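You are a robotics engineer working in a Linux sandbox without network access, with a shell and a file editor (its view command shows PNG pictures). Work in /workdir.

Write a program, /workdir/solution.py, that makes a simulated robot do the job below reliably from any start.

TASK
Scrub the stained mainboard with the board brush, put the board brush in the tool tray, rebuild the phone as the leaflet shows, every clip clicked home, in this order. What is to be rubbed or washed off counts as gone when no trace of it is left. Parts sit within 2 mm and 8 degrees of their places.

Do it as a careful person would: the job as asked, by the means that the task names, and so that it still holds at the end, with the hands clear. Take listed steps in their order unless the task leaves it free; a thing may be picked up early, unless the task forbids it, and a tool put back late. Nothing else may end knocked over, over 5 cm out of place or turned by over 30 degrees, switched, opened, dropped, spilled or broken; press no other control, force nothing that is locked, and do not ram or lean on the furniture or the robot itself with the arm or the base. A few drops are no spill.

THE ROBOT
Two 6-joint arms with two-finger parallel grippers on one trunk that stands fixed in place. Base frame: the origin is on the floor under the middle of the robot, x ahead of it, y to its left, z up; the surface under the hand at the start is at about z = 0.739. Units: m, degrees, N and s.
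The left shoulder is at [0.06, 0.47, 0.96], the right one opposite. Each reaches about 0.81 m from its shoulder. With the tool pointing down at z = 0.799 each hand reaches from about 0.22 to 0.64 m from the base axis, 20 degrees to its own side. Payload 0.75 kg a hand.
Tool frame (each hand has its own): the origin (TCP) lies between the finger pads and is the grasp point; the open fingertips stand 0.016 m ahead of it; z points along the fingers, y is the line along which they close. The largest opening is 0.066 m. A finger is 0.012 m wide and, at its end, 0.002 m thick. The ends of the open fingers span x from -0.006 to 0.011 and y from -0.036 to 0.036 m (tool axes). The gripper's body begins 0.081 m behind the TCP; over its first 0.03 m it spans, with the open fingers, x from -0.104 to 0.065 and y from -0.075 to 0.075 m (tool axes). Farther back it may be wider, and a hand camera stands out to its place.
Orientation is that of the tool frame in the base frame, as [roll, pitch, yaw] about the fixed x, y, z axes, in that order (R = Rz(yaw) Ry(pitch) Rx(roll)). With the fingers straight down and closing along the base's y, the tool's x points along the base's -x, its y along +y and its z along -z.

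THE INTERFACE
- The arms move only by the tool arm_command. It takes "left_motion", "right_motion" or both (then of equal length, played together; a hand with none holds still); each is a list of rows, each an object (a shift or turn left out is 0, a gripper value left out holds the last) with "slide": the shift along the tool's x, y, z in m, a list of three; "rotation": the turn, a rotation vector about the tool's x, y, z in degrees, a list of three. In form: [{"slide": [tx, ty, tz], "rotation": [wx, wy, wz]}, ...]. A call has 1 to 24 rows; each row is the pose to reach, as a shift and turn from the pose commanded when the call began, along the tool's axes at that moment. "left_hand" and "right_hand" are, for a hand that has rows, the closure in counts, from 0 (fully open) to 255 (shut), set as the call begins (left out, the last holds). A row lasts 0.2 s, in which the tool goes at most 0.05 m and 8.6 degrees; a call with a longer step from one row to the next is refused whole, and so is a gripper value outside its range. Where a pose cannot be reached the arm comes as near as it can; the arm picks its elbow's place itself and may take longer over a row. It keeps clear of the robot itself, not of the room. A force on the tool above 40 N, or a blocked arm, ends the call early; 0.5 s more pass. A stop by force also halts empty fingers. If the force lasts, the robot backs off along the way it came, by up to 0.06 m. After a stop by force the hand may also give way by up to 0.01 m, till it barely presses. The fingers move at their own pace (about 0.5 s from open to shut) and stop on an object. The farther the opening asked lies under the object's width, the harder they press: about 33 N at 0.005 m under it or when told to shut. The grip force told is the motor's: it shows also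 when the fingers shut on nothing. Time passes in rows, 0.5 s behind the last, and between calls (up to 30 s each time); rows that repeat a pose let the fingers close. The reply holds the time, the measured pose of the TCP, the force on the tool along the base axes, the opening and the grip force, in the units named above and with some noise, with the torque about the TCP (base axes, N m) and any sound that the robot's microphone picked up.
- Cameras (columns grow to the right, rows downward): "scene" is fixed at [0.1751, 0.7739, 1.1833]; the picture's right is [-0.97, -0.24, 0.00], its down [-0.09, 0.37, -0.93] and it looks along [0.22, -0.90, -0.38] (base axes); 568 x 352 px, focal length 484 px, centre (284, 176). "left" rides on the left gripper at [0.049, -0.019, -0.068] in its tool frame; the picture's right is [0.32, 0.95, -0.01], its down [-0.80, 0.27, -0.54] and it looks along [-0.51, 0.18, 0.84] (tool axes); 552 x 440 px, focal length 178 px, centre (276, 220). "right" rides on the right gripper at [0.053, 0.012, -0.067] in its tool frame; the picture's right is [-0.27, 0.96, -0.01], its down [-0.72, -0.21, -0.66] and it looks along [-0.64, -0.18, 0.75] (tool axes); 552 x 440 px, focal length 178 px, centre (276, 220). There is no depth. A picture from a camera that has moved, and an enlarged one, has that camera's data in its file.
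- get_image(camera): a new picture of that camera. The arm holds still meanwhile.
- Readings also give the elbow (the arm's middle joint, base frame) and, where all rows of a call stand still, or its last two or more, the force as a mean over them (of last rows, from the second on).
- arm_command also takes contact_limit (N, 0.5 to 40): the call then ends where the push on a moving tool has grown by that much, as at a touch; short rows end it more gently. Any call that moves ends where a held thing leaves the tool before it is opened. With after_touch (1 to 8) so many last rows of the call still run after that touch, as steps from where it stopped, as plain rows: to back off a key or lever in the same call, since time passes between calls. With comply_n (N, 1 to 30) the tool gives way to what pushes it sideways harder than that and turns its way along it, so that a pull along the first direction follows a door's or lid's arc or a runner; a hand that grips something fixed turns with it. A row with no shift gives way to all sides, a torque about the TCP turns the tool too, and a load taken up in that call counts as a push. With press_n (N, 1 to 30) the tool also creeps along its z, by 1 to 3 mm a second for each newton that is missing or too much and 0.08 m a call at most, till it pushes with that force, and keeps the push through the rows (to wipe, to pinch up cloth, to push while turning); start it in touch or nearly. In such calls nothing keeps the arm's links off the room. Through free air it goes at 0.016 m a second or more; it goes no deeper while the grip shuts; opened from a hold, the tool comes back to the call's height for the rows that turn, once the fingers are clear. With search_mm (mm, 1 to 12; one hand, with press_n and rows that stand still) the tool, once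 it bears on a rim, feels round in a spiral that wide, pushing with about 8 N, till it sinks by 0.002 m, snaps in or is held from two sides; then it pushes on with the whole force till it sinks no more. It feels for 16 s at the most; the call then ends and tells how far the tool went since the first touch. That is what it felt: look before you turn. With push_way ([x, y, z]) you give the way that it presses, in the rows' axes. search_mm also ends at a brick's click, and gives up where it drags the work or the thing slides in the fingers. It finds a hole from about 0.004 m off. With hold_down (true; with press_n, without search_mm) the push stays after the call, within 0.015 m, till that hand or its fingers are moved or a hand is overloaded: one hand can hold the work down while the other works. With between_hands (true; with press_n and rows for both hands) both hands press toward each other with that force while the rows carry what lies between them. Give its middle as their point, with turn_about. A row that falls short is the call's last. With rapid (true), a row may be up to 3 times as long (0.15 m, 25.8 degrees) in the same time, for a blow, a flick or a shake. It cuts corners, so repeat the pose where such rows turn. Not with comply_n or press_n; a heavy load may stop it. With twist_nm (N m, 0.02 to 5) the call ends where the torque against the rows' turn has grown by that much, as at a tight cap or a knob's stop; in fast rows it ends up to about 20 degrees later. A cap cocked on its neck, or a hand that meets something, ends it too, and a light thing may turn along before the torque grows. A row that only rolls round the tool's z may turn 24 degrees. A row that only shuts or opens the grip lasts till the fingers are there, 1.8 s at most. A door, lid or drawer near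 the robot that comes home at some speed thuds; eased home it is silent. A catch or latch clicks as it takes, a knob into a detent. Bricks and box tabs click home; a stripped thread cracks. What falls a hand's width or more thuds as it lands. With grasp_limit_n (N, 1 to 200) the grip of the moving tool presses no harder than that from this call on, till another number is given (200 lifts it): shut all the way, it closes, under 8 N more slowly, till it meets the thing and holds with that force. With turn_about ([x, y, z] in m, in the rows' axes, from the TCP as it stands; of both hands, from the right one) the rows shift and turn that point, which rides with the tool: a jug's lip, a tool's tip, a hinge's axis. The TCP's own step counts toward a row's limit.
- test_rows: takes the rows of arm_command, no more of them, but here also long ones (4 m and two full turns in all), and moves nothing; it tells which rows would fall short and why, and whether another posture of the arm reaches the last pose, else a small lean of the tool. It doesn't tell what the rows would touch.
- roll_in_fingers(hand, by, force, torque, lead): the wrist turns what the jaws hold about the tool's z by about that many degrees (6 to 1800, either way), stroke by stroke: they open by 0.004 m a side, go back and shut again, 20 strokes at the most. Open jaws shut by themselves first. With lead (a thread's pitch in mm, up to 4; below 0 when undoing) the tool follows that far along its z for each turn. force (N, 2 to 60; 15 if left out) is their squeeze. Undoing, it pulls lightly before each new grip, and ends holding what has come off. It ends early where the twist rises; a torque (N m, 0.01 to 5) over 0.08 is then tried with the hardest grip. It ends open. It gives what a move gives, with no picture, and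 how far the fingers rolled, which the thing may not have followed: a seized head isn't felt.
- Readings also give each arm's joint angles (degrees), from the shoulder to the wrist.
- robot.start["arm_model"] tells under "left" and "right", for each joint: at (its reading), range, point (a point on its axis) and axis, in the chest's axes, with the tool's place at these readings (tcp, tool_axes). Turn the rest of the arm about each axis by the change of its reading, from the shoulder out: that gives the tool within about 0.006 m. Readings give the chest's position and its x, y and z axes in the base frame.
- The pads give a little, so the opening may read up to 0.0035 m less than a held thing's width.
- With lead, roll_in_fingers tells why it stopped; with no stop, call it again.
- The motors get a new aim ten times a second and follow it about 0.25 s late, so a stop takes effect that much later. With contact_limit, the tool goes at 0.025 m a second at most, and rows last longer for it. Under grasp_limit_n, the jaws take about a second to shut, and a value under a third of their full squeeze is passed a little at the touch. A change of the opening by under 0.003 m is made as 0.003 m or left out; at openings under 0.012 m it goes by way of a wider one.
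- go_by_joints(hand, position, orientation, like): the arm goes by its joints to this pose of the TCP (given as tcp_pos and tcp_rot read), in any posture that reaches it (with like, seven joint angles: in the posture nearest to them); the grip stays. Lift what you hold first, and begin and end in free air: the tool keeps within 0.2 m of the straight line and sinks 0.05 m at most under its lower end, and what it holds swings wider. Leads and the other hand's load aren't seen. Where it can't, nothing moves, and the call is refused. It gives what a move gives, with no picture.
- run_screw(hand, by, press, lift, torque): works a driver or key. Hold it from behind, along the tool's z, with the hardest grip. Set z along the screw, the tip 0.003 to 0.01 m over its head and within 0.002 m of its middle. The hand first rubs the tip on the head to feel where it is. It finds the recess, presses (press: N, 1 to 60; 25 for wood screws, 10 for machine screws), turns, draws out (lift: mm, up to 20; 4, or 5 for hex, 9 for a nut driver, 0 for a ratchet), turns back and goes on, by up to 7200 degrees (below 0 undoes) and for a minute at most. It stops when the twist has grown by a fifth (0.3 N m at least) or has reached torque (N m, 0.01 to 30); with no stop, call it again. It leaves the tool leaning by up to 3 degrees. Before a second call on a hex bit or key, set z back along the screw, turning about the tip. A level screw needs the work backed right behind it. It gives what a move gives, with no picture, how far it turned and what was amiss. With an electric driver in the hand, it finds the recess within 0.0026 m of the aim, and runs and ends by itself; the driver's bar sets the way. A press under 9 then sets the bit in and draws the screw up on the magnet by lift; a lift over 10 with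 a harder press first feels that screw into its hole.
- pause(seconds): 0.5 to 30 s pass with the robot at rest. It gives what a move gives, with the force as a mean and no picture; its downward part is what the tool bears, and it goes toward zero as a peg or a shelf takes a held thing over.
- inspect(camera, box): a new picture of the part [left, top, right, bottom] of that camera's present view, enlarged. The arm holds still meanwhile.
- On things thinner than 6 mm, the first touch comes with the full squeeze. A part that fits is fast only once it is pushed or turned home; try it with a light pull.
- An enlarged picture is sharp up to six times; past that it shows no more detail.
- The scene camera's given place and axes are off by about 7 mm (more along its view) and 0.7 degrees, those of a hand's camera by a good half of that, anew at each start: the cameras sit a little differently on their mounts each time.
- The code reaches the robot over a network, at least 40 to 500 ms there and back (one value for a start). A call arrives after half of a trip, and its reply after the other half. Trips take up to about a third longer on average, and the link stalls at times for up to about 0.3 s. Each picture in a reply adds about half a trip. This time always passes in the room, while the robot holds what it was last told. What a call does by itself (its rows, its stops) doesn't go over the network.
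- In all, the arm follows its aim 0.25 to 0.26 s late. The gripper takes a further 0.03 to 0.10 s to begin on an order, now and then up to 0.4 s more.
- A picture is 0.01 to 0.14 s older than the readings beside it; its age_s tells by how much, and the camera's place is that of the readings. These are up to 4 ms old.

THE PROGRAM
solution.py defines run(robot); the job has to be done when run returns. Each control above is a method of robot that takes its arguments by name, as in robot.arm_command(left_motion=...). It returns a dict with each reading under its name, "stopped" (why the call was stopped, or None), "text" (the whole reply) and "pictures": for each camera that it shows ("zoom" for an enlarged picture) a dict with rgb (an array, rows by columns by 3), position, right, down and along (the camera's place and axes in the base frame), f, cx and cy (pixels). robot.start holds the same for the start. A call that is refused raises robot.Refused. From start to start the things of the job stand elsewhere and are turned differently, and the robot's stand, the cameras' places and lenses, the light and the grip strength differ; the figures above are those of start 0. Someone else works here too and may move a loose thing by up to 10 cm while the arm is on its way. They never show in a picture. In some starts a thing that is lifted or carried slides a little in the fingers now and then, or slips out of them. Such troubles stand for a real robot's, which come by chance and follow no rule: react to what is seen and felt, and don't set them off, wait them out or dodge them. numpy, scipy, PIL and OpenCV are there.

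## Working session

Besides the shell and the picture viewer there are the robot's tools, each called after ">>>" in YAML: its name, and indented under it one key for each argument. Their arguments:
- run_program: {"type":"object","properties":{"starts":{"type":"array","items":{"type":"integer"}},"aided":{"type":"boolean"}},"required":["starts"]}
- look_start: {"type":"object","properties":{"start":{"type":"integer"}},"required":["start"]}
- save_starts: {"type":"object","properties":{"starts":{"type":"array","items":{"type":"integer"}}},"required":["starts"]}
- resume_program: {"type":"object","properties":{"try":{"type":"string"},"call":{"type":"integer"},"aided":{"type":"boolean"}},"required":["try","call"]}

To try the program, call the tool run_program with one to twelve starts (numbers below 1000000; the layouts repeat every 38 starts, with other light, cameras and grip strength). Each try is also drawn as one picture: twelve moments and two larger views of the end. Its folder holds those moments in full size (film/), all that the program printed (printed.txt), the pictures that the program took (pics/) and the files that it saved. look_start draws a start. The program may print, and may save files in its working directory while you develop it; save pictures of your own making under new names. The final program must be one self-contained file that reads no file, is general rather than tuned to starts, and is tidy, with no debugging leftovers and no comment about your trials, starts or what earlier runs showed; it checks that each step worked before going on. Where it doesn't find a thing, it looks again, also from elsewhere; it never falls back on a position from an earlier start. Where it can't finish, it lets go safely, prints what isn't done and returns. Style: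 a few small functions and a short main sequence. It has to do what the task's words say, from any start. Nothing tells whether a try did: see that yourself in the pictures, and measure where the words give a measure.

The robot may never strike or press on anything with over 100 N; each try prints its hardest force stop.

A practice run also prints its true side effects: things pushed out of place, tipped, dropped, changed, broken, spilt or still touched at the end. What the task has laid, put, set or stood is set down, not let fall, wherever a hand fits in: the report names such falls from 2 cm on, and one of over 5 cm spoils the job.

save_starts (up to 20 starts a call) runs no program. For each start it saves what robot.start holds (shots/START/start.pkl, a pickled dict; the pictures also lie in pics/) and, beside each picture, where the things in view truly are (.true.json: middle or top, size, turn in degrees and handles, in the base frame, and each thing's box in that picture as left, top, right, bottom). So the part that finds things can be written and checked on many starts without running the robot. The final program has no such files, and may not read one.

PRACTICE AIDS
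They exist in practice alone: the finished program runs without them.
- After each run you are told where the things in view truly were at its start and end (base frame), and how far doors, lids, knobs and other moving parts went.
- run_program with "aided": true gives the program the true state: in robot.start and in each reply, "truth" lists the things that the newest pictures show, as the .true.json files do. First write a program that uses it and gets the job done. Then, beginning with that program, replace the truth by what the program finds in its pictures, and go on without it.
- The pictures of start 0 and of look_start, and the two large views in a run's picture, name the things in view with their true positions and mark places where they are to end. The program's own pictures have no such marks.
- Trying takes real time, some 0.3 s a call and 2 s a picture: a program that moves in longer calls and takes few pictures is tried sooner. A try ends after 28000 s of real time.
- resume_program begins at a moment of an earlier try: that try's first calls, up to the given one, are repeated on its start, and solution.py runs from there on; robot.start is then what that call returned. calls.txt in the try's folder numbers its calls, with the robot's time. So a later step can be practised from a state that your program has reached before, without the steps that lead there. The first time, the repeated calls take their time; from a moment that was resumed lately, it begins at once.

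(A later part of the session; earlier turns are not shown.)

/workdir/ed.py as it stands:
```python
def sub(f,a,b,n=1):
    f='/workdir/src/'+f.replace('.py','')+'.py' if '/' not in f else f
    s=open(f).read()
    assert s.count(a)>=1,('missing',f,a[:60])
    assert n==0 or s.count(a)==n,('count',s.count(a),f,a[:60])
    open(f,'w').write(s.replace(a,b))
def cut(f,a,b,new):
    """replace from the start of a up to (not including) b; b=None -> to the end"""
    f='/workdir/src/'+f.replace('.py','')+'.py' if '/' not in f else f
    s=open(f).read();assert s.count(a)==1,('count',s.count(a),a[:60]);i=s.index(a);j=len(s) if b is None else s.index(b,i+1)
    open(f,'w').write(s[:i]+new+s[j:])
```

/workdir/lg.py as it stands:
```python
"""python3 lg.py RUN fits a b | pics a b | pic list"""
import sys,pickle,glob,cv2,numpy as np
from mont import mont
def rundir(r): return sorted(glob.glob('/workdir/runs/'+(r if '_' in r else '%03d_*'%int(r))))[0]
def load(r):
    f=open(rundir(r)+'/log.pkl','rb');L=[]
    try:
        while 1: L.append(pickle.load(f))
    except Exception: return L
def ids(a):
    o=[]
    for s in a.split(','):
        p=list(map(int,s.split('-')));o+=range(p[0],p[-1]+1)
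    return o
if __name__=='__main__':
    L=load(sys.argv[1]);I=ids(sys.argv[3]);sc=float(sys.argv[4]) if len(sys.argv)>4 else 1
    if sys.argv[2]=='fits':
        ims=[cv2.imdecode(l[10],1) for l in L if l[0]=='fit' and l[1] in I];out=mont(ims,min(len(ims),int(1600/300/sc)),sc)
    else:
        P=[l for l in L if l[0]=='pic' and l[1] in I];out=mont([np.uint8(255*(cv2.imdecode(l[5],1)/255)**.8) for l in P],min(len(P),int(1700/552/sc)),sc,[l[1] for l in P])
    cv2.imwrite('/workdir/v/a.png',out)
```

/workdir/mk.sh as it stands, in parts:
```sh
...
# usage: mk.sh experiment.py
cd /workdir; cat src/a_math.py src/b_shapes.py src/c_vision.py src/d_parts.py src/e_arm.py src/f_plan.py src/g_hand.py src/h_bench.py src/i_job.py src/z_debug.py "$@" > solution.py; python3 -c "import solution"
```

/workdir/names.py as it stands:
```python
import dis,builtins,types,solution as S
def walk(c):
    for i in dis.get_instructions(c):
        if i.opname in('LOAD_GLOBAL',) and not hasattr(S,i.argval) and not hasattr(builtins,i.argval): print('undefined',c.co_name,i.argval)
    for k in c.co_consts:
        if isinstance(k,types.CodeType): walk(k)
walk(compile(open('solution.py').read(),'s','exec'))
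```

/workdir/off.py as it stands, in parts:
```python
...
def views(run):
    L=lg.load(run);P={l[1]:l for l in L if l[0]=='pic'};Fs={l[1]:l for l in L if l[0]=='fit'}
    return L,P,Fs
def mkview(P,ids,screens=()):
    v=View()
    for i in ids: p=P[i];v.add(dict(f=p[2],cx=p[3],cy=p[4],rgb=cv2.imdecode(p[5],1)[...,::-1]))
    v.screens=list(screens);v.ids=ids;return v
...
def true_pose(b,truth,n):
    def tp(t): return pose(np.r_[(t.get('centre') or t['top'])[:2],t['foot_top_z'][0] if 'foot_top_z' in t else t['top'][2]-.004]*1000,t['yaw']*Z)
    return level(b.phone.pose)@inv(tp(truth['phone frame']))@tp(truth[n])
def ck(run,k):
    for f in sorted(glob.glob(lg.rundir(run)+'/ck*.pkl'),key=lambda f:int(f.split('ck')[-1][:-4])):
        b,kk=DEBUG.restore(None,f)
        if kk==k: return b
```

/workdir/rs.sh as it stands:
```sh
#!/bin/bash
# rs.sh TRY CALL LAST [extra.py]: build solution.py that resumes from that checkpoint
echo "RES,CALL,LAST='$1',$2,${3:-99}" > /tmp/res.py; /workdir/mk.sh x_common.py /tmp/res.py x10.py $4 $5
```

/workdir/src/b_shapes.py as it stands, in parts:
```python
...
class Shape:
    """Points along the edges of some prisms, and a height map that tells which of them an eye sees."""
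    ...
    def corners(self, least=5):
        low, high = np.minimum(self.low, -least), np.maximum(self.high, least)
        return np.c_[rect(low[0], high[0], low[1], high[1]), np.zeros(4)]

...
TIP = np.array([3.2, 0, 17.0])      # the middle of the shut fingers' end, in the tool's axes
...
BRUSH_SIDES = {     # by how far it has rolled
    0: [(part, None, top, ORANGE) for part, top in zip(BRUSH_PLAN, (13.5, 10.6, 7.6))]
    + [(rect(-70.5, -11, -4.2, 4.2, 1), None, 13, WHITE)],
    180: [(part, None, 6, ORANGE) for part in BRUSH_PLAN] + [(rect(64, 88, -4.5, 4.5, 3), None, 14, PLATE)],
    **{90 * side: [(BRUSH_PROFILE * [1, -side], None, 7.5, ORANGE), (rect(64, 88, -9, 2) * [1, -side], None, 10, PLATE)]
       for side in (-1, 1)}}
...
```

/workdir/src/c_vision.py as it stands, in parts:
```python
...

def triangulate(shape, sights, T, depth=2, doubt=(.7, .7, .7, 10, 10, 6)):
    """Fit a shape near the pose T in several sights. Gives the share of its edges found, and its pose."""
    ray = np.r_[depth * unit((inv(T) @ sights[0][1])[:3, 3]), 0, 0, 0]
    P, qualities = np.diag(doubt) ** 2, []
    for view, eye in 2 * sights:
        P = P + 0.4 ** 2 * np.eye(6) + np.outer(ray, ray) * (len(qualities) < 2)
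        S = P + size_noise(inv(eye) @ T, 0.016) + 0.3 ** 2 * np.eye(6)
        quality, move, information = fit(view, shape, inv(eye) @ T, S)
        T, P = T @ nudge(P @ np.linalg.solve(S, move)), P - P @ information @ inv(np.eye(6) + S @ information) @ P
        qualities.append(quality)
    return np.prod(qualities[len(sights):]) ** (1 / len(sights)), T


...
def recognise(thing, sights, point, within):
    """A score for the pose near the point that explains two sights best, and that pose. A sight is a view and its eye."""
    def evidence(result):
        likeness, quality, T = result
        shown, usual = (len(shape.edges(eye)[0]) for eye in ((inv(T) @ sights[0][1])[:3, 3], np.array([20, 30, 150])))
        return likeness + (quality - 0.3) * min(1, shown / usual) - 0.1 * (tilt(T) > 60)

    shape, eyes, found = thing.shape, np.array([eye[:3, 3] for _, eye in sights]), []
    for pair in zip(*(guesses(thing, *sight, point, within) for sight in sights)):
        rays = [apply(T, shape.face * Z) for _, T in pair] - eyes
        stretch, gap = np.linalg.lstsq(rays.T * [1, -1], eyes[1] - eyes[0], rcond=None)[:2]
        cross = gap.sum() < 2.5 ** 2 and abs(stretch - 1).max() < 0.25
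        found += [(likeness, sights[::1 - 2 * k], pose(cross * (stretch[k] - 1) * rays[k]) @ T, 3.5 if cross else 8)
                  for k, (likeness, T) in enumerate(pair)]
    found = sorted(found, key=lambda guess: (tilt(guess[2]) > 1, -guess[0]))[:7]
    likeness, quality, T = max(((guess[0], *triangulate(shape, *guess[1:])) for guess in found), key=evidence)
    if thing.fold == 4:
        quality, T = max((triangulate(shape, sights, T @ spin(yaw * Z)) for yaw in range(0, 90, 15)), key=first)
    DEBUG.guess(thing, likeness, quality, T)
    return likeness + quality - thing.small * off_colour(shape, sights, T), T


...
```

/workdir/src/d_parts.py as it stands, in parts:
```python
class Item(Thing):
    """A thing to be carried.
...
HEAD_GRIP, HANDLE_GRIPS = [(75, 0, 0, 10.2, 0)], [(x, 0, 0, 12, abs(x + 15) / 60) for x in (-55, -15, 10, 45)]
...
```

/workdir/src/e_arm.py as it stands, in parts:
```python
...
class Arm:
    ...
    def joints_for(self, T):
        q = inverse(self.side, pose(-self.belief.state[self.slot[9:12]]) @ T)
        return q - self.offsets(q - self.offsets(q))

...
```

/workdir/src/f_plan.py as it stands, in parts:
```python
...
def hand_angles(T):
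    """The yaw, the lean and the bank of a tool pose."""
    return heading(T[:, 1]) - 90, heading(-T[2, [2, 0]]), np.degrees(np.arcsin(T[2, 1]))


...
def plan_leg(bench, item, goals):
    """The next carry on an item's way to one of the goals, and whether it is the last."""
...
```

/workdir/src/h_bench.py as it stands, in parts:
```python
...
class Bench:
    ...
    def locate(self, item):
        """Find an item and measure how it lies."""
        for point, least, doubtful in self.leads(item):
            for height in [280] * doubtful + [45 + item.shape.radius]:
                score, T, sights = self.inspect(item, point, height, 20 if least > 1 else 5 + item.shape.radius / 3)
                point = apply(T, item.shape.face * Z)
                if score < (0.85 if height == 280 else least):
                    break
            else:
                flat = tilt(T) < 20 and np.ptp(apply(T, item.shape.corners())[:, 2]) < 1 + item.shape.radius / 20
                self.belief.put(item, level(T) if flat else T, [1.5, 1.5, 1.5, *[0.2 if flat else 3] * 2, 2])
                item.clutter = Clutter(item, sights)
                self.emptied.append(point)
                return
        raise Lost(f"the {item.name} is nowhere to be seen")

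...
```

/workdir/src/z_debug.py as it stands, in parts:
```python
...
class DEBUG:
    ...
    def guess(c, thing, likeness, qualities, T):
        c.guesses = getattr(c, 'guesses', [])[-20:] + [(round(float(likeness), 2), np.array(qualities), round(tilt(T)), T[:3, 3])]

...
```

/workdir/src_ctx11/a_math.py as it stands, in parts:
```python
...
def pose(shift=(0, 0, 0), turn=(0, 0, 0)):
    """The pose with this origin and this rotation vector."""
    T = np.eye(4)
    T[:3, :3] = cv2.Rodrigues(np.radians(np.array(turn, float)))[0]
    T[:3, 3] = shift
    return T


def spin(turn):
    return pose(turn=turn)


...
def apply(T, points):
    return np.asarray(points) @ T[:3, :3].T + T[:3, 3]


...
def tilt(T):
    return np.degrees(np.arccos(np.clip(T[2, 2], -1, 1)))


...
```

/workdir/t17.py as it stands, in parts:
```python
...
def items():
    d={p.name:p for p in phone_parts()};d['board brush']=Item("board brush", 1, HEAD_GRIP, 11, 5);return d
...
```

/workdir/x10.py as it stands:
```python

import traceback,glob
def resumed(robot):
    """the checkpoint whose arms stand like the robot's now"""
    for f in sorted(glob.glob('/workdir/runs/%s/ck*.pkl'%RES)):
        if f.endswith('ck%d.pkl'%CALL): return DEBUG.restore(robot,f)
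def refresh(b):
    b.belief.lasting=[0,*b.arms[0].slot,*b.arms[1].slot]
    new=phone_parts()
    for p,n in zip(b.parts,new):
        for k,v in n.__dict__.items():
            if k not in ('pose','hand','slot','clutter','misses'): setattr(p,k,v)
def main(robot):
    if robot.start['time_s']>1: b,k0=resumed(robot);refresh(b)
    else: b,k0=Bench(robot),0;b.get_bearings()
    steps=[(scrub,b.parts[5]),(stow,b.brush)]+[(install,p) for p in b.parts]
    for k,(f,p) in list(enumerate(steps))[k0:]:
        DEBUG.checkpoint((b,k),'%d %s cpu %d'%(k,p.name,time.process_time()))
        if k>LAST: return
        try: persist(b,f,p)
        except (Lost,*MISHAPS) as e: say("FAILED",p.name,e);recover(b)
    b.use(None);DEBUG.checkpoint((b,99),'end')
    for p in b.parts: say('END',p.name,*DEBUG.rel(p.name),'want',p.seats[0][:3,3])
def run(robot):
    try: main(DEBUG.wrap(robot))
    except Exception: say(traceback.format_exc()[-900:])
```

```bash
cd /workdir; cat > /tmp/e4.py <<'E'
from ed import *
sub('c_vision','''    likeness, quality, T = max(((guess[0], *triangulate(shape, *guess[1:])) for guess in found), key=evidence)''','''    doubt = np.r_[.7, .7, .7, [10, 10, 6] / (1 + thing.roughness[3:])]
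    likeness, quality, T = max(((guess[0], *triangulate(shape, *guess[1:], doubt)) for guess in found), key=evidence)''')
sub('c_vision','triangulate(shape, sights, T @ spin(yaw * Z))','triangulate(shape, sights, T @ spin(yaw * Z), 2, doubt)')
sub('c_vision','T, depth=2, doubt=(.7, .7, .7, 10, 10, 6)):','T, depth, doubt):')
E
python3 /tmp/e4.py; ./rs.sh x 0 99 x13.py;  timeout 100 python3 -u - <<'E'
from off import *
import time
for s,ns in ((79,(21,36)),(87,(36,43,44)),(89,(22,37,38))):
    L,P,F=views('040_start%d'%s)
    it=Item("board brush", 1, HEAD_GRIP, 11, 5);it.loose=True;it.roughness = np.array([1.5, 0.7, 1.5, 8, 1, 0.7])
    for n in ns:
        f=F[n];S=[(mkview(P,i,sc),e) for i,sc,e in zip(f[3],f[4],f[5])];o=[]
        for r,pr in BRUSH_SIDES.items():
            it.shape=Shape(pr);sc,T=recognise(it,S,f[6],20);o.append('%d: %.2f z%.0f t%.0f'%(r,sc,T[2,3]-P[f[3][0][0]][11],tilt(T)))
        print(s,n,*o,sep=' | ')
class A: load=1
for s in (79,87,89,90,76):
    b=ck('040_start%d'%s,2);truth=DEBUG.truth;b.arm=A
    it.pose=true_pose(b,truth,it.name);it.pose[2,3]=b.belief.table;it.clutter=lambda P:0
    for it.roll in (90,-90):
        it.shape=Shape(BRUSH_SIDES[it.roll]);t=time.time();c,d=plan_leg(b,it,[])
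        print(s,c.arm and (c.arm.side,np.round(hand_angles(c.start)),np.round(hand_angles(c.end)),np.round(apply(c.end,TIP)),np.round(c.arm.joints_for(c.end))),round(c.cost,1),'%.1fs'%(time.time()-t))
E
```

```text
79 | 21 | 0: 1.39 z-0 t2 | 180: 1.11 z2 t5 | -90: 0.99 z-5 t8 | 90: 1.01 z-17 t10
79 | 36 | 0: 1.03 z-11 t11 | 180: 1.09 z0 t8 | -90: 1.16 z-3 t4 | 90: 1.39 z2 t7
87 | 36 | 0: 1.36 z-1 t2 | 180: 1.11 z2 t3 | -90: 0.91 z-5 t8 | 90: 0.99 z-25 t8
87 | 43 | 0: 1.05 z-10 t7 | 180: 0.91 z-3 t2 | -90: 0.93 z-2 t8 | 90: 0.90 z-10 t10
87 | 44 | 0: 1.04 z-9 t1 | 180: 1.07 z2 t3 | -90: 0.98 z10 t3 | 90: 1.28 z1 t8
89 | 22 | 0: 1.31 z-0 t2 | 180: 1.04 z3 t8 | -90: 0.93 z-5 t13 | 90: 0.96 z-8 t20
89 | 37 | 0: 1.09 z-11 t11 | 180: 1.09 z-8 t8 | -90: 1.16 z2 t8 | 90: 0.95 z-15 t9
89 | 38 | 0: 1.07 z-6 t3 | 180: 0.95 z-22 t16 | -90: 1.15 z3 t7 | 90: 1.11 z-3 t6
79 ('left', array([-94.,   5.,   0.]), array([-91.,   5., -55.]), array([317., 120., 758.]), array([ 40.,  64.,  58.,  32., 100., -58.])) 2.7 0.2s
79 ('right', array([-94., -15.,   0.]), array([ 12., -15.,  55.]), array([ 491., -172.,  758.]), array([ 15.,  63.,  60.,  54.,  84., -29.])) 3.9 0.1s
87 ('left', array([-87.,  -5.,   0.]), array([-81.,  -5., -55.]), array([298., 118., 743.]), array([ 39.,  64.,  62.,  34.,  99., -49.])) 2.8 0.1s
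87 ('left', array([-87.,  -5.,   0.]), array([-86.,  -5.,  55.]), array([401., -10., 743.]), array([ 72.,  64.,  62., -64.,  65.,  26.])) 3.3 0.1s
89 ('left', array([-78.,   0.,   0.]), array([-80.,  -0., -55.]), array([299.,  88., 746.]), array([ 39.,  63.,  61.,  43.,  99., -48.])) 2.8 0.1s
89 ('left', array([-78., -10.,   0.]), array([-268.,  -10.,   55.]), array([294.,  47., 746.]), array([ 41.,  65.,  56.,  47.,  98., 131.])) 3.8 0.1s
90 ('right', array([-92., -10.,   0.]), array([ 85., -10., -55.]), array([332.,   6., 745.]), array([ 80.,  64.,  61., -60.,  76.,  25.])) 4.2 0.1s
90 ('right', array([88., -5.,  0.]), array([ 76.,  -5., -55.]), array([331.,   3., 745.]), array([ 80.,  65.,  58., -58.,  79.,  29.])) 3.4 0.1s
76 ('right', array([-96.,   0.,   0.]), array([ 64.,  -0., -55.]), array([346., -26., 746.]), array([ 76.,  63.,  63., -53.,  78.,  36.])) 3.8 0.1s
76 ('right', array([84.,  5.,  0.]), array([ 71.,   5., -55.]), array([361.,  16., 746.]), array([ 76.,  63.,  61., -59.,  70.,  33.])) 3.3 0.1s
```

```bash
cd /workdir; cat > /tmp/e5.py <<'E'
from ed import *
sub('h_bench','''                flat = tilt(T) < 20 and np.ptp(apply(T, item.shape.corners())[:, 2]) < 1 + item.shape.radius / 20
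''','''                slope = min(np.ptp(apply(T, item.shape.corners())[:, 2]) - 1, T[2, 3] - self.belief.table)
                flat = tilt(T) < 20 and slope < item.shape.radius / 20
''')
E
python3 /tmp/e5.py; ./rs.sh x 0 99 x13.py; python3 names.py
```

```text
(no output)
```

>>> run_program:
  starts: [118,119,128,135,150,129,131,1051,1053,1056,1058,1063]
  aided: true

```text
start 118: the program ran to its end; ended at 1502 s after 1059 calls; force stops 0; side effects: none; picture: runs/041_start118/film.png
truly, at the start (base frame, m): board brush middle [0.41, 0.143, 0.744], turned -89.0 degrees; stained mainboard middle [0.505, 0.328, 0.751], turned -89.0 degrees; tool tray top [0.396, -0.142, 0.741], turned -92.0 degrees; charging board middle [0.545, 0.253, 0.751], turned -106.0 degrees; flat battery middle [0.583, -0.198, 0.752], turned 105.0 degrees; main camera middle [0.574, 0.364, 0.744], turned -22.0 degrees; wide camera middle [0.46, 0.262, 0.744], turned 0.0 degrees; loudspeaker middle [0.481, 0.254, 0.752], turned 71.0 degrees; link ribbon middle [0.502, -0.198, 0.75], turned 93.0 degrees; board shield middle [0.538, -0.304, 0.75], turned -115.0 degrees; fingerprint sensor middle [0.485, 0.198, 0.75], turned -89.0 degrees; back cover middle [0.668, -0.247, 0.753], turned -92.0 degrees; camera bezel middle [0.605, -0.305, 0.751], turned 97.0 degrees; tool tray middle [0.396, -0.142, 0.747], turned -92.0 degrees; phone frame middle [0.549, 0.008, 0.761], turned -111.0 degrees; phone jig middle [0.549, 0.008, 0.75], turned -111.0 degrees
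truly, at the end (base frame, m): board brush middle [0.41, 0.143, 0.744], turned -89.0 degrees; stained mainboard middle [0.56, 0.036, 0.761], turned -111.0 degrees; tool tray top [0.396, -0.143, 0.741], turned -92.0 degrees; charging board middle [0.545, 0.253, 0.751], turned -106.0 degrees; flat battery middle [0.583, -0.198, 0.752], turned 105.0 degrees; loudspeaker middle [0.481, 0.253, 0.752], turned 71.0 degrees; link ribbon middle [0.502, -0.198, 0.75], turned 93.0 degrees; board shield middle [0.565, 0.048, 0.764], turned -112.0 degrees; fingerprint sensor middle [0.563, 0.042, 0.765], turned -49.0 degrees; back cover middle [0.36, 0.035, 0.748], turned -77.0 degrees; camera bezel middle [0.59, 0.052, 0.765], turned 69.0 degrees; phone frame middle [0.55, 0.009, 0.761], turned -111.0 degrees; phone jig middle [0.549, 0.008, 0.75], turned -111.0 degrees; small parts tray middle [0.551, 0.279, 0.744], turned -89.0 degrees; phone leaflet middle [0.825, 0.025, 0.869], turned -85.0 degrees; tool tray middle [0.396, -0.143, 0.747], turned -92.0 degrees

start 119: the program ran to its end; ended at 1502 s after 1037 calls; force stops 0; side effects: phone cover is still touched; picture: runs/041_start119/film.png
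truly, at the start (base frame, m): board brush middle [0.395, 0.081, 0.757], turned -105.0 degrees; stained mainboard middle [0.546, 0.259, 0.764], turned -101.0 degrees; tool tray top [0.334, -0.171, 0.753], turned -96.0 degrees; charging board middle [0.568, 0.173, 0.764], turned 56.0 degrees; flat battery middle [0.533, -0.268, 0.765], turned 70.0 degrees; main camera middle [0.437, 0.212, 0.752], turned 96.0 degrees; wide camera middle [0.335, 0.108, 0.752], turned -87.0 degrees; loudspeaker middle [0.514, 0.188, 0.764], turned -102.0 degrees; link ribbon middle [0.466, -0.242, 0.763], turned -112.0 degrees; board shield middle [0.45, -0.342, 0.763], turned -107.0 degrees; back cover middle [0.583, -0.345, 0.767], turned 61.0 degrees; camera bezel middle [0.506, -0.37, 0.764], turned 52.0 degrees; tool tray middle [0.334, -0.171, 0.758], turned -96.0 degrees; phone frame middle [0.531, -0.063, 0.773], turned -47.0 degrees; phone jig middle [0.531, -0.063, 0.762], turned -47.0 degrees; large parts tray middle [0.52, -0.318, 0.758], turned -112.0 degrees
truly, at the end (base frame, m): board brush middle [0.378, 0.155, 0.757], turned -104.0 degrees; stained mainboard middle [0.512, -0.041, 0.774], turned -47.0 degrees; tool tray top [0.334, -0.171, 0.753], turned -96.0 degrees; charging board middle [0.568, 0.174, 0.764], turned 56.0 degrees; flat battery middle [0.535, -0.269, 0.765], turned 70.0 degrees; wide camera middle [0.335, 0.108, 0.752], turned -87.0 degrees; loudspeaker middle [0.514, 0.189, 0.764], turned -102.0 degrees; link ribbon middle [0.468, -0.243, 0.763], turned -111.0 degrees; board shield middle [0.503, -0.032, 0.776], turned -50.0 degrees; fingerprint sensor middle [0.507, -0.036, 0.778], turned 56.0 degrees; back cover middle [0.579, -0.065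, 0.802], turned -47.0 degrees; camera bezel middle [0.509, -0.371, 0.764], turned 53.0 degrees; phone frame middle [0.532, -0.062, 0.773], turned -47.0 degrees; phone jig middle [0.531, -0.063, 0.762], turned -47.0 degrees; small parts tray middle [0.581, 0.202, 0.756], turned -101.0 degrees; tool tray middle [0.334, -0.171, 0.758], turned -96.0 degrees

start 128: the program ran to its end; ended at 1503 s after 899 calls; force stops 0; side effects: none; picture: runs/041_start128/film.png
truly, at the start (base frame, m): board brush middle [0.376, 0.057, 0.748], turned -95.0 degrees; stained mainboard middle [0.497, 0.239, 0.754], turned -87.0 degrees; tool tray top [0.367, -0.202, 0.744], turned -92.0 degrees; charging board middle [0.538, 0.168, 0.755], turned 69.0 degrees; flat battery middle [0.556, -0.278, 0.755], turned 95.0 degrees; main camera middle [0.326, 0.208, 0.743], turned -146.0 degrees; wide camera middle [0.419, -0.006, 0.743], turned -115.0 degrees; loudspeaker middle [0.476, 0.161, 0.755], turned -60.0 degrees; link ribbon middle [0.478, -0.29, 0.754], turned 98.0 degrees; board shield middle [0.519, -0.393, 0.753], turned 117.0 degrees; fingerprint sensor middle [0.481, 0.108, 0.754], turned -87.0 degrees; back cover middle [0.643, -0.322, 0.757], turned 90.0 degrees; camera bezel middle [0.588, -0.383, 0.754], turned 88.0 degrees; tool tray middle [0.367, -0.202, 0.75], turned -92.0 degrees; phone frame middle [0.539, -0.073, 0.764], turned -74.0 degrees; phone jig middle [0.539, -0.073, 0.753], turned -74.0 degrees
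truly, at the end (base frame, m): board brush middle [0.376, 0.057, 0.748], turned -95.0 degrees; stained mainboard middle [0.53, -0.046, 0.764], turned -74.0 degrees; tool tray top [0.367, -0.202, 0.744], turned -92.0 degrees; earpiece middle [0.618, 0.116, 0.755], turned -87.0 degrees; charging board middle [0.538, 0.168, 0.755], turned 69.0 degrees; flat battery middle [0.557, -0.278, 0.755], turned 95.0 degrees; main camera middle [0.326, 0.208, 0.743], turned -146.0 degrees; wide camera middle [0.419, -0.006, 0.743], turned -115.0 degrees; loudspeaker middle [0.476, 0.161, 0.755], turned -60.0 degrees; link ribbon middle [0.479, -0.29, 0.754], turned 98.0 degrees; board shield middle [0.527, -0.033, 0.767], turned -75.0 degrees; fingerprint sensor middle [0.529, -0.039, 0.769], turned -5.0 degrees; back cover middle [0.444, -0.116, 0.75], turned 93.0 degrees; camera bezel middle [0.59, -0.382, 0.754], turned 88.0 degrees; tool tray middle [0.367, -0.202, 0.75], turned -92.0 degrees; phone frame middle [0.539, -0.073, 0.764], turned -74.0 degrees

start 135: the program ran to its end; ended at 1506 s after 1016 calls; force stops 0; side effects: phone cover is still touched; picture: runs/041_start135/film.png
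truly, at the start (base frame, m): board brush middle [0.343, 0.025, 0.741], turned -80.0 degrees; stained mainboard middle [0.431, 0.245, 0.747], turned -79.0 degrees; tool tray top [0.388, -0.216, 0.737], turned -85.0 degrees; charging board middle [0.484, 0.181, 0.748], turned 92.0 degrees; flat battery middle [0.585, -0.261, 0.749], turned 64.0 degrees; main camera middle [0.378, 0.29, 0.74], turned 111.0 degrees; wide camera middle [0.33, 0.099, 0.745], turned -65.0 degrees; loudspeaker middle [0.425, 0.163, 0.748], turned -71.0 degrees; link ribbon middle [0.496, -0.274, 0.747], turned -80.0 degrees; board shield middle [0.544, -0.39, 0.747], turned 85.0 degrees; back cover middle [0.671, -0.309, 0.75], turned -91.0 degrees; camera bezel middle [0.609, -0.378, 0.747], turned -90.0 degrees; tool tray middle [0.388, -0.216, 0.742], turned -85.0 degrees; small parts tray middle [0.485, 0.205, 0.74], turned -79.0 degrees; phone frame middle [0.527, -0.057, 0.757], turned -99.0 degrees; phone jig middle [0.527, -0.057, 0.746], turned -99.0 degrees
truly, at the end (base frame, m): board brush middle [0.343, 0.025, 0.741], turned -80.0 degrees; stained mainboard middle [0.533, -0.028, 0.757], turned -99.0 degrees; tool tray top [0.388, -0.216, 0.737], turned -85.0 degrees; earpiece middle [0.569, 0.139, 0.748], turned 108.0 degrees; coin motor middle [0.511, 0.128, 0.748], turned 115.0 degrees; charging board middle [0.483, 0.183, 0.748], turned 92.0 degrees; flat battery middle [0.585, -0.261, 0.749], turned 64.0 degrees; main camera middle [0.377, 0.292, 0.74], turned 110.0 degrees; wide camera middle [0.33, 0.099, 0.745], turned -65.0 degrees; loudspeaker middle [0.424, 0.165, 0.748], turned -71.0 degrees; link ribbon middle [0.496, -0.274, 0.747], turned -80.0 degrees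; board shield middle [0.535, -0.015, 0.76], turned -109.0 degrees; fingerprint sensor middle [0.533, -0.021, 0.762], turned -2.0 degrees; back cover middle [0.452, -0.078, 0.776], turned -93.0 degrees; camera bezel middle [0.609, -0.378, 0.747], turned -90.0 degrees; phone frame middle [0.528, -0.057, 0.757], turned -99.0 degrees

start 150: the program ran to its end; ended at 1485 s after 1282 calls; force stops 0; side effects: none; picture: runs/041_start150/film.png
truly, at the start (base frame, m): board brush middle [0.294, 0.141, 0.752], turned -71.0 degrees; stained mainboard middle [0.403, 0.383, 0.759], turned -81.0 degrees; tool tray top [0.35, -0.09, 0.748], turned -78.0 degrees; charging board middle [0.458, 0.316, 0.759], turned -66.0 degrees; flat battery middle [0.532, -0.136, 0.759], turned 81.0 degrees; main camera middle [0.544, 0.198, 0.747], turned 24.0 degrees; wide camera middle [0.373, 0.448, 0.757], turned 52.0 degrees; loudspeaker middle [0.395, 0.308, 0.759], turned -56.0 degrees; link ribbon middle [0.453, -0.137, 0.758], turned 93.0 degrees; board shield middle [0.494, -0.242, 0.758], turned 88.0 degrees; fingerprint sensor middle [0.401, 0.251, 0.758], turned -81.0 degrees; back cover middle [0.614, -0.186, 0.761], turned 83.0 degrees; camera bezel middle [0.551, -0.243, 0.758], turned 85.0 degrees; tool tray middle [0.35, -0.09, 0.755], turned -78.0 degrees; phone frame middle [0.474, 0.069, 0.769], turned -105.0 degrees; phone jig middle [0.474, 0.069, 0.757], turned -105.0 degrees
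truly, at the end (base frame, m): board brush middle [0.296, 0.149, 0.752], turned -71.0 degrees; tool tray top [0.35, -0.09, 0.748], turned -78.0 degrees; earpiece middle [0.538, 0.273, 0.759], turned -81.0 degrees; coin motor middle [0.481, 0.267, 0.759], turned 92.0 degrees; charging board middle [0.458, 0.316, 0.759], turned -66.0 degrees; flat battery middle [0.532, -0.136, 0.759], turned 81.0 degrees; main camera middle [0.544, 0.198, 0.747], turned 24.0 degrees; wide camera middle [0.373, 0.448, 0.757], turned 52.0 degrees; selfie camera middle [0.532, 0.325, 0.759], turned 78.0 degrees; loudspeaker middle [0.395, 0.308, 0.759], turned -56.0 degrees; link ribbon middle [0.453, -0.137, 0.758], turned 93.0 degrees; board shield middle [0.485, 0.11, 0.771], turned -106.0 degrees; fingerprint sensor middle [0.483, 0.104, 0.773], turned -87.0 degrees; back cover middle [0.474, 0.069, 0.773], turned -105.0 degrees; camera bezel middle [0.51, 0.118, 0.775], turned 73.0 degrees; phone frame middle [0.474, 0.069, 0.769], turned -105.0 degrees

start 129: the program ran to its end; ended at 1149 s after 931 calls; force stops 0; side effects: none; picture: runs/041_start129/film.png
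truly, at the start (base frame, m): board brush middle [0.303, 0.051, 0.754], turned -82.0 degrees; stained mainboard middle [0.39, 0.27, 0.761], turned -74.0 degrees; tool tray top [0.358, -0.179, 0.75], turned -80.0 degrees; earpiece middle [0.534, 0.179, 0.761], turned 84.0 degrees; coin motor middle [0.477, 0.158, 0.761], turned 94.0 degrees; charging board middle [0.45, 0.206, 0.761], turned 111.0 degrees; flat battery middle [0.549, -0.231, 0.763], turned -67.0 degrees; main camera middle [0.488, 0.244, 0.754], turned 155.0 degrees; wide camera middle [0.569, 0.381, 0.749], turned -163.0 degrees; loudspeaker middle [0.388, 0.189, 0.762], turned -73.0 degrees; link ribbon middle [0.473, -0.251, 0.761], turned 102.0 degrees; board shield middle [0.527, -0.346, 0.761], turned 99.0 degrees; fingerprint sensor middle [0.401, 0.135, 0.76], turned -69.0 degrees; back cover middle [0.639, -0.275, 0.765], turned -90.0 degrees; camera bezel middle [0.591, -0.337, 0.761], turned -82.0 degrees; screen cloth middle [0.468, 0.484, 0.768], its own corners [[0.565, 0.517, 0.753], [0.523, 0.526, 0.748], [0.368, 0.528, 0.747], [0.507, 0.387, 0.753]], 24% lying open
truly, at the end (base frame, m): board brush middle [0.303, 0.051, 0.754], turned -82.0 degrees; stained mainboard middle [0.51, 0.006, 0.771], turned -117.0 degrees; tool tray top [0.358, -0.179, 0.75], turned -80.0 degrees; earpiece middle [0.534, 0.179, 0.761], turned 84.0 degrees; coin motor middle [0.477, 0.158, 0.761], turned 94.0 degrees; charging board middle [0.45, 0.206, 0.761], turned 111.0 degrees; flat battery middle [0.549, -0.231, 0.763], turned -67.0 degrees; main camera middle [0.487, 0.243, 0.754], turned 155.0 degrees; loudspeaker middle [0.388, 0.189, 0.762], turned -73.0 degrees; board shield middle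 [0.515, 0.017, 0.774], turned -117.0 degrees; fingerprint sensor middle [0.513, 0.012, 0.775], turned -78.0 degrees; back cover middle [0.497, -0.02, 0.775], turned -116.0 degrees; camera bezel middle [0.541, 0.02, 0.778], turned -113.0 degrees; phone frame middle [0.497, -0.02, 0.771], turned -116.0 degrees; phone jig middle [0.496, -0.02, 0.76], turned -116.0 degrees; phone leaflet middle [0.78, 0.056, 0.879], turned -84.0 degrees

start 131: the program ran to its end; ended at 1505 s after 1034 calls; force stops 0; side effects: none; picture: runs/041_start131/film.png
truly, at the start (base frame, m): board brush middle [0.315, 0.08, 0.752], turned -81.0 degrees; stained mainboard middle [0.403, 0.311, 0.758], turned -74.0 degrees; tool tray top [0.369, -0.181, 0.748], turned -73.0 degrees; earpiece middle [0.552, 0.218, 0.759], turned 80.0 degrees; coin motor middle [0.535, 0.27, 0.759], turned -54.0 degrees; charging board middle [0.46, 0.249, 0.759], turned 123.0 degrees; flat battery middle [0.567, -0.184, 0.76], turned -80.0 degrees; main camera middle [0.475, 0.169, 0.751], turned -174.0 degrees; selfie camera middle [0.492, 0.202, 0.759], turned 109.0 degrees; loudspeaker middle [0.4, 0.232, 0.759], turned -94.0 degrees; link ribbon middle [0.49, -0.21, 0.758], turned -68.0 degrees; board shield middle [0.561, -0.304, 0.758], turned -90.0 degrees; fingerprint sensor middle [0.417, 0.18, 0.758], turned -74.0 degrees; back cover middle [0.662, -0.207, 0.762], turned 105.0 degrees; camera bezel middle [0.617, -0.279, 0.759], turned -68.0 degrees; phone frame middle [0.523, 0.021, 0.768], turned -101.0 degrees
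truly, at the end (base frame, m): board brush middle [0.293, 0.077, 0.751], turned -85.0 degrees; tool tray top [0.369, -0.181, 0.748], turned -73.0 degrees; earpiece middle [0.552, 0.218, 0.759], turned 80.0 degrees; flat battery middle [0.568, -0.185, 0.76], turned -80.0 degrees; loudspeaker middle [0.4, 0.232, 0.759], turned -94.0 degrees; link ribbon middle [0.491, -0.211, 0.758], turned -68.0 degrees; board shield middle [0.53, 0.063, 0.771], turned -100.0 degrees; fingerprint sensor middle [0.529, 0.056, 0.773], turned -70.0 degrees; back cover middle [0.522, 0.021, 0.773], turned -101.0 degrees; camera bezel middle [0.554, 0.072, 0.775], turned -102.0 degrees; phone frame middle [0.522, 0.021, 0.768], turned -101.0 degrees; phone jig middle [0.523, 0.021, 0.757], turned -101.0 degrees; small parts tray middle [0.46, 0.276, 0.751], turned -74.0 degrees; phone leaflet middle [0.757, 0.099, 0.876], turned -77.0 degrees; tool tray middle [0.369, -0.181, 0.753], turned -73.0 degrees; large parts tray middle [0.591, -0.234, 0.753], turned -70.0 degrees

start 1051: the program ran to its end; ended at 1502 s after 947 calls; force stops 0; side effects: none; picture: runs/041_start1051/film.png
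truly, at the start (base frame, m): board brush middle [0.343, 0.107, 0.751], turned -71.0 degrees; stained mainboard middle [0.423, 0.325, 0.758], turned -83.0 degrees; tool tray top [0.363, -0.157, 0.747], turned -82.0 degrees; charging board middle [0.473, 0.258, 0.758], turned 115.0 degrees; flat battery middle [0.56, -0.192, 0.759], turned 101.0 degrees; main camera middle [0.399, 0.106, 0.747], turned -153.0 degrees; wide camera middle [0.392, 0.428, 0.746], turned -60.0 degrees; loudspeaker middle [0.412, 0.245, 0.759], turned 79.0 degrees; link ribbon middle [0.482, -0.205, 0.757], turned 100.0 degrees; board shield middle [0.533, -0.303, 0.757], turned -73.0 degrees; back cover middle [0.642, -0.234, 0.76], turned 93.0 degrees; camera bezel middle [0.589, -0.297, 0.757], turned -85.0 degrees; tool tray middle [0.363, -0.157, 0.753], turned -82.0 degrees; phone frame middle [0.507, 0.025, 0.768], turned -99.0 degrees; phone jig middle [0.507, 0.025, 0.757], turned -99.0 degrees; small parts tray middle [0.474, 0.281, 0.751], turned -83.0 degrees
truly, at the end (base frame, m): board brush middle [0.305, 0.112, 0.75], turned -90.0 degrees; stained mainboard middle [0.423, 0.325, 0.758], turned -83.0 degrees; tool tray top [0.363, -0.157, 0.747], turned -82.0 degrees; charging board middle [0.473, 0.258, 0.758], turned 115.0 degrees; flat battery middle [0.56, -0.192, 0.759], turned 101.0 degrees; main camera middle [0.419, 0.106, 0.747], turned -142.0 degrees; wide camera middle [0.392, 0.428, 0.746], turned -60.0 degrees; loudspeaker middle [0.412, 0.245, 0.759], turned 79.0 degrees; link ribbon middle [0.482, -0.205, 0.757], turned 100.0 degrees; board shield middle [0.533, -0.303, 0.757], turned -73.0 degrees; back cover middle [0.642, -0.234, 0.76], turned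 93.0 degrees; camera bezel middle [0.589, -0.297, 0.757], turned -85.0 degrees; phone frame middle [0.508, 0.024, 0.768], turned -100.0 degrees; phone jig middle [0.509, 0.024, 0.757], turned -101.0 degrees; small parts tray middle [0.474, 0.281, 0.751], turned -83.0 degrees; tool tray middle [0.363, -0.157, 0.753], turned -82.0 degrees

start 1053: the program ran to its end; ended at 1505 s after 1075 calls; force stops 0; side effects: none; picture: runs/041_start1053/film.png
truly, at the start (base frame, m): board brush middle [0.285, 0.066, 0.741], turned -94.0 degrees; stained mainboard middle [0.426, 0.24, 0.748], turned -93.0 degrees; tool tray top [0.287, -0.187, 0.737], turned -99.0 degrees; charging board middle [0.465, 0.162, 0.748], turned 107.0 degrees; flat battery middle [0.464, -0.278, 0.749], turned -96.0 degrees; main camera middle [0.407, 0.097, 0.741], turned 28.0 degrees; wide camera middle [0.372, -0.078, 0.736], turned -103.0 degrees; loudspeaker middle [0.398, 0.165, 0.749], turned -68.0 degrees; link ribbon middle [0.372, -0.276, 0.747], turned -95.0 degrees; board shield middle [0.401, -0.395, 0.747], turned -107.0 degrees; fingerprint sensor middle [0.398, 0.114, 0.747], turned -94.0 degrees; back cover middle [0.535, -0.338, 0.75], turned 81.0 degrees; camera bezel middle [0.463, -0.395, 0.747], turned 85.0 degrees; phone frame middle [0.459, -0.074, 0.758], turned -95.0 degrees; tool tray middle [0.287, -0.187, 0.743], turned -99.0 degrees; phone jig middle [0.459, -0.074, 0.747], turned -95.0 degrees
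truly, at the end (base frame, m): board brush middle [0.344, 0.044, 0.74], turned -87.0 degrees; stained mainboard middle [0.426, 0.24, 0.748], turned -93.0 degrees; tool tray top [0.287, -0.187, 0.737], turned -99.0 degrees; earpiece middle [0.306, 0.148, 0.735], turned 128.0 degrees; charging board middle [0.464, 0.162, 0.748], turned 107.0 degrees; flat battery middle [0.464, -0.278, 0.749], turned -96.0 degrees; main camera middle [0.407, 0.097, 0.741], turned 28.0 degrees; wide camera middle [0.372, -0.078, 0.736], turned -103.0 degrees; selfie camera middle [0.478, 0.108, 0.749], turned -98.0 degrees; loudspeaker middle [0.398, 0.165, 0.749], turned -68.0 degrees; link ribbon middle [0.372, -0.276, 0.747], turned -95.0 degrees; board shield middle [0.401, -0.395, 0.747], turned -107.0 degrees; fingerprint sensor middle [0.397, 0.114, 0.747], turned -94.0 degrees; back cover middle [0.535, -0.338, 0.75], turned 81.0 degrees; camera bezel middle [0.485, 0.024, 0.759], turned 79.0 degrees; small parts tray middle [0.469, 0.189, 0.741], turned -93.0 degrees

start 1056: the program ran to its end; ended at 1507 s after 812 calls; force stops 0; side effects: none; picture: runs/041_start1056/film.png
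truly, at the start (base frame, m): board brush middle [0.32, 0.124, 0.75], turned -86.0 degrees; stained mainboard middle [0.407, 0.344, 0.757], turned -74.0 degrees; tool tray top [0.38, -0.158, 0.746], turned -81.0 degrees; coin motor middle [0.495, 0.235, 0.757], turned 106.0 degrees; charging board middle [0.466, 0.277, 0.757], turned 95.0 degrees; flat battery middle [0.574, -0.146, 0.757], turned 100.0 degrees; main camera middle [0.475, 0.421, 0.75], turned -64.0 degrees; wide camera middle [0.433, -0.022, 0.746], turned -77.0 degrees; loudspeaker middle [0.404, 0.27, 0.758], turned -76.0 degrees; link ribbon middle [0.492, -0.165, 0.756], turned 104.0 degrees; board shield middle [0.547, -0.268, 0.755], turned -60.0 degrees; fingerprint sensor middle [0.421, 0.21, 0.756], turned -89.0 degrees; back cover middle [0.665, -0.178, 0.759], turned 100.0 degrees; camera bezel middle [0.616, -0.255, 0.756], turned 108.0 degrees; tool tray middle [0.38, -0.158, 0.752], turned -81.0 degrees; phone frame middle [0.512, 0.053, 0.767], turned -85.0 degrees
truly, at the end (base frame, m): board brush middle [0.32, 0.124, 0.75], turned -86.0 degrees; stained mainboard middle [0.407, 0.344, 0.757], turned -74.0 degrees; tool tray top [0.38, -0.158, 0.746], turned -81.0 degrees; earpiece middle [0.553, 0.251, 0.757], turned -74.0 degrees; coin motor middle [0.495, 0.234, 0.757], turned 106.0 degrees; charging board middle [0.466, 0.277, 0.757], turned 95.0 degrees; flat battery middle [0.574, -0.146, 0.757], turned 100.0 degrees; selfie camera middle [0.513, 0.12, 0.769], turned -173.0 degrees; loudspeaker middle [0.404, 0.27, 0.758], turned -76.0 degrees; link ribbon middle [0.492, -0.165, 0.756], turned 104.0 degrees; board shield middle [0.547, -0.268, 0.755], turned -60.0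 degrees; fingerprint sensor middle [0.5, 0.088, 0.766], turned -80.0 degrees; back cover middle [0.665, -0.178, 0.759], turned 100.0 degrees; camera bezel middle [0.616, -0.255, 0.756], turned 108.0 degrees; phone frame middle [0.513, 0.053, 0.767], turned -85.0 degrees; small parts tray middle [0.464, 0.309, 0.75], turned -74.0 degrees

start 1058: the program ran to its end; ended at 1500 s after 980 calls; force stops 0; side effects: none; picture: runs/041_start1058/film.png
truly, at the start (base frame, m): board brush middle [0.304, 0.156, 0.74], turned -99.0 degrees; stained mainboard middle [0.412, 0.359, 0.747], turned -84.0 degrees; tool tray top [0.336, -0.119, 0.736], turned -90.0 degrees; charging board middle [0.458, 0.289, 0.748], turned 110.0 degrees; flat battery middle [0.511, -0.166, 0.748], turned 82.0 degrees; main camera middle [0.355, 0.411, 0.74], turned -151.0 degrees; wide camera middle [0.622, 0.104, 0.736], turned -45.0 degrees; loudspeaker middle [0.394, 0.281, 0.748], turned 121.0 degrees; link ribbon middle [0.432, -0.176, 0.746], turned -83.0 degrees; board shield middle [0.476, -0.271, 0.746], turned -92.0 degrees; fingerprint sensor middle [0.403, 0.228, 0.747], turned -84.0 degrees; back cover middle [0.587, -0.206, 0.75], turned -101.0 degrees; camera bezel middle [0.529, -0.265, 0.747], turned -94.0 degrees; tool tray middle [0.336, -0.119, 0.742], turned -90.0 degrees; phone frame middle [0.486, 0.048, 0.757], turned -135.0 degrees; phone jig middle [0.486, 0.048, 0.746], turned -135.0 degrees
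truly, at the end (base frame, m):

start 1063: the program ran to its end; ended at 138 s after 99 calls; force stops 0; side effects: none; picture: runs/041_start1063/film.png
truly, at the start (base frame, m): board brush middle [0.313, 0.052, 0.754], turned -109.0 degrees; stained mainboard middle [0.484, 0.215, 0.76], turned -99.0 degrees; tool tray top [0.263, -0.209, 0.75], turned -101.0 degrees; earpiece middle [0.577, 0.066, 0.761], turned -76.0 degrees; charging board middle [0.514, 0.139, 0.761], turned 78.0 degrees; flat battery middle [0.436, -0.303, 0.76], turned -101.0 degrees; main camera middle [0.678, 0.192, 0.749], turned -180.0 degrees; wide camera middle [0.515, 0.247, 0.753], turned 176.0 degrees; loudspeaker middle [0.45, 0.141, 0.761], turned -109.0 degrees; link ribbon middle [0.355, -0.301, 0.759], turned 85.0 degrees; board shield middle [0.38, -0.409, 0.759], turned -130.0 degrees; fingerprint sensor middle [0.441, 0.09, 0.76], turned -99.0 degrees; back cover middle [0.509, -0.368, 0.762], turned 80.0 degrees; camera bezel middle [0.437, -0.415, 0.759], turned -72.0 degrees; phone frame middle [0.456, -0.1, 0.77], turned -126.0 degrees; tool tray middle [0.263, -0.209, 0.756], turned -101.0 degrees
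truly, at the end (base frame, m): board brush middle [0.313, 0.052, 0.754], turned -109.0 degrees; stained mainboard middle [0.484, 0.215, 0.76], turned -99.0 degrees; tool tray top [0.263, -0.209, 0.75], turned -101.0 degrees; earpiece middle [0.577, 0.066, 0.761], turned -76.0 degrees; charging board middle [0.514, 0.139, 0.761], turned 78.0 degrees; flat battery middle [0.436, -0.303, 0.76], turned -101.0 degrees; main camera middle [0.678, 0.192, 0.749], turned -180.0 degrees; wide camera middle [0.515, 0.247, 0.753], turned 176.0 degrees; loudspeaker middle [0.45, 0.141, 0.761], turned -109.0 degrees; link ribbon middle [0.355, -0.301, 0.759], turned 85.0 degrees; board shield middle [0.38, -0.409, 0.759], turned -130.0 degrees; back cover middle [0.509, -0.368, 0.762], turned 80.0 degrees; camera bezel middle [0.437, -0.415, 0.759], turned -72.0 degrees; phone frame middle [0.456, -0.1, 0.77], turned -126.0 degrees; phone jig middle [0.456, -0.1, 0.759], turned -126.0 degrees; large parts tray middle [0.436, -0.36, 0.754], turned -93.0 degrees
```

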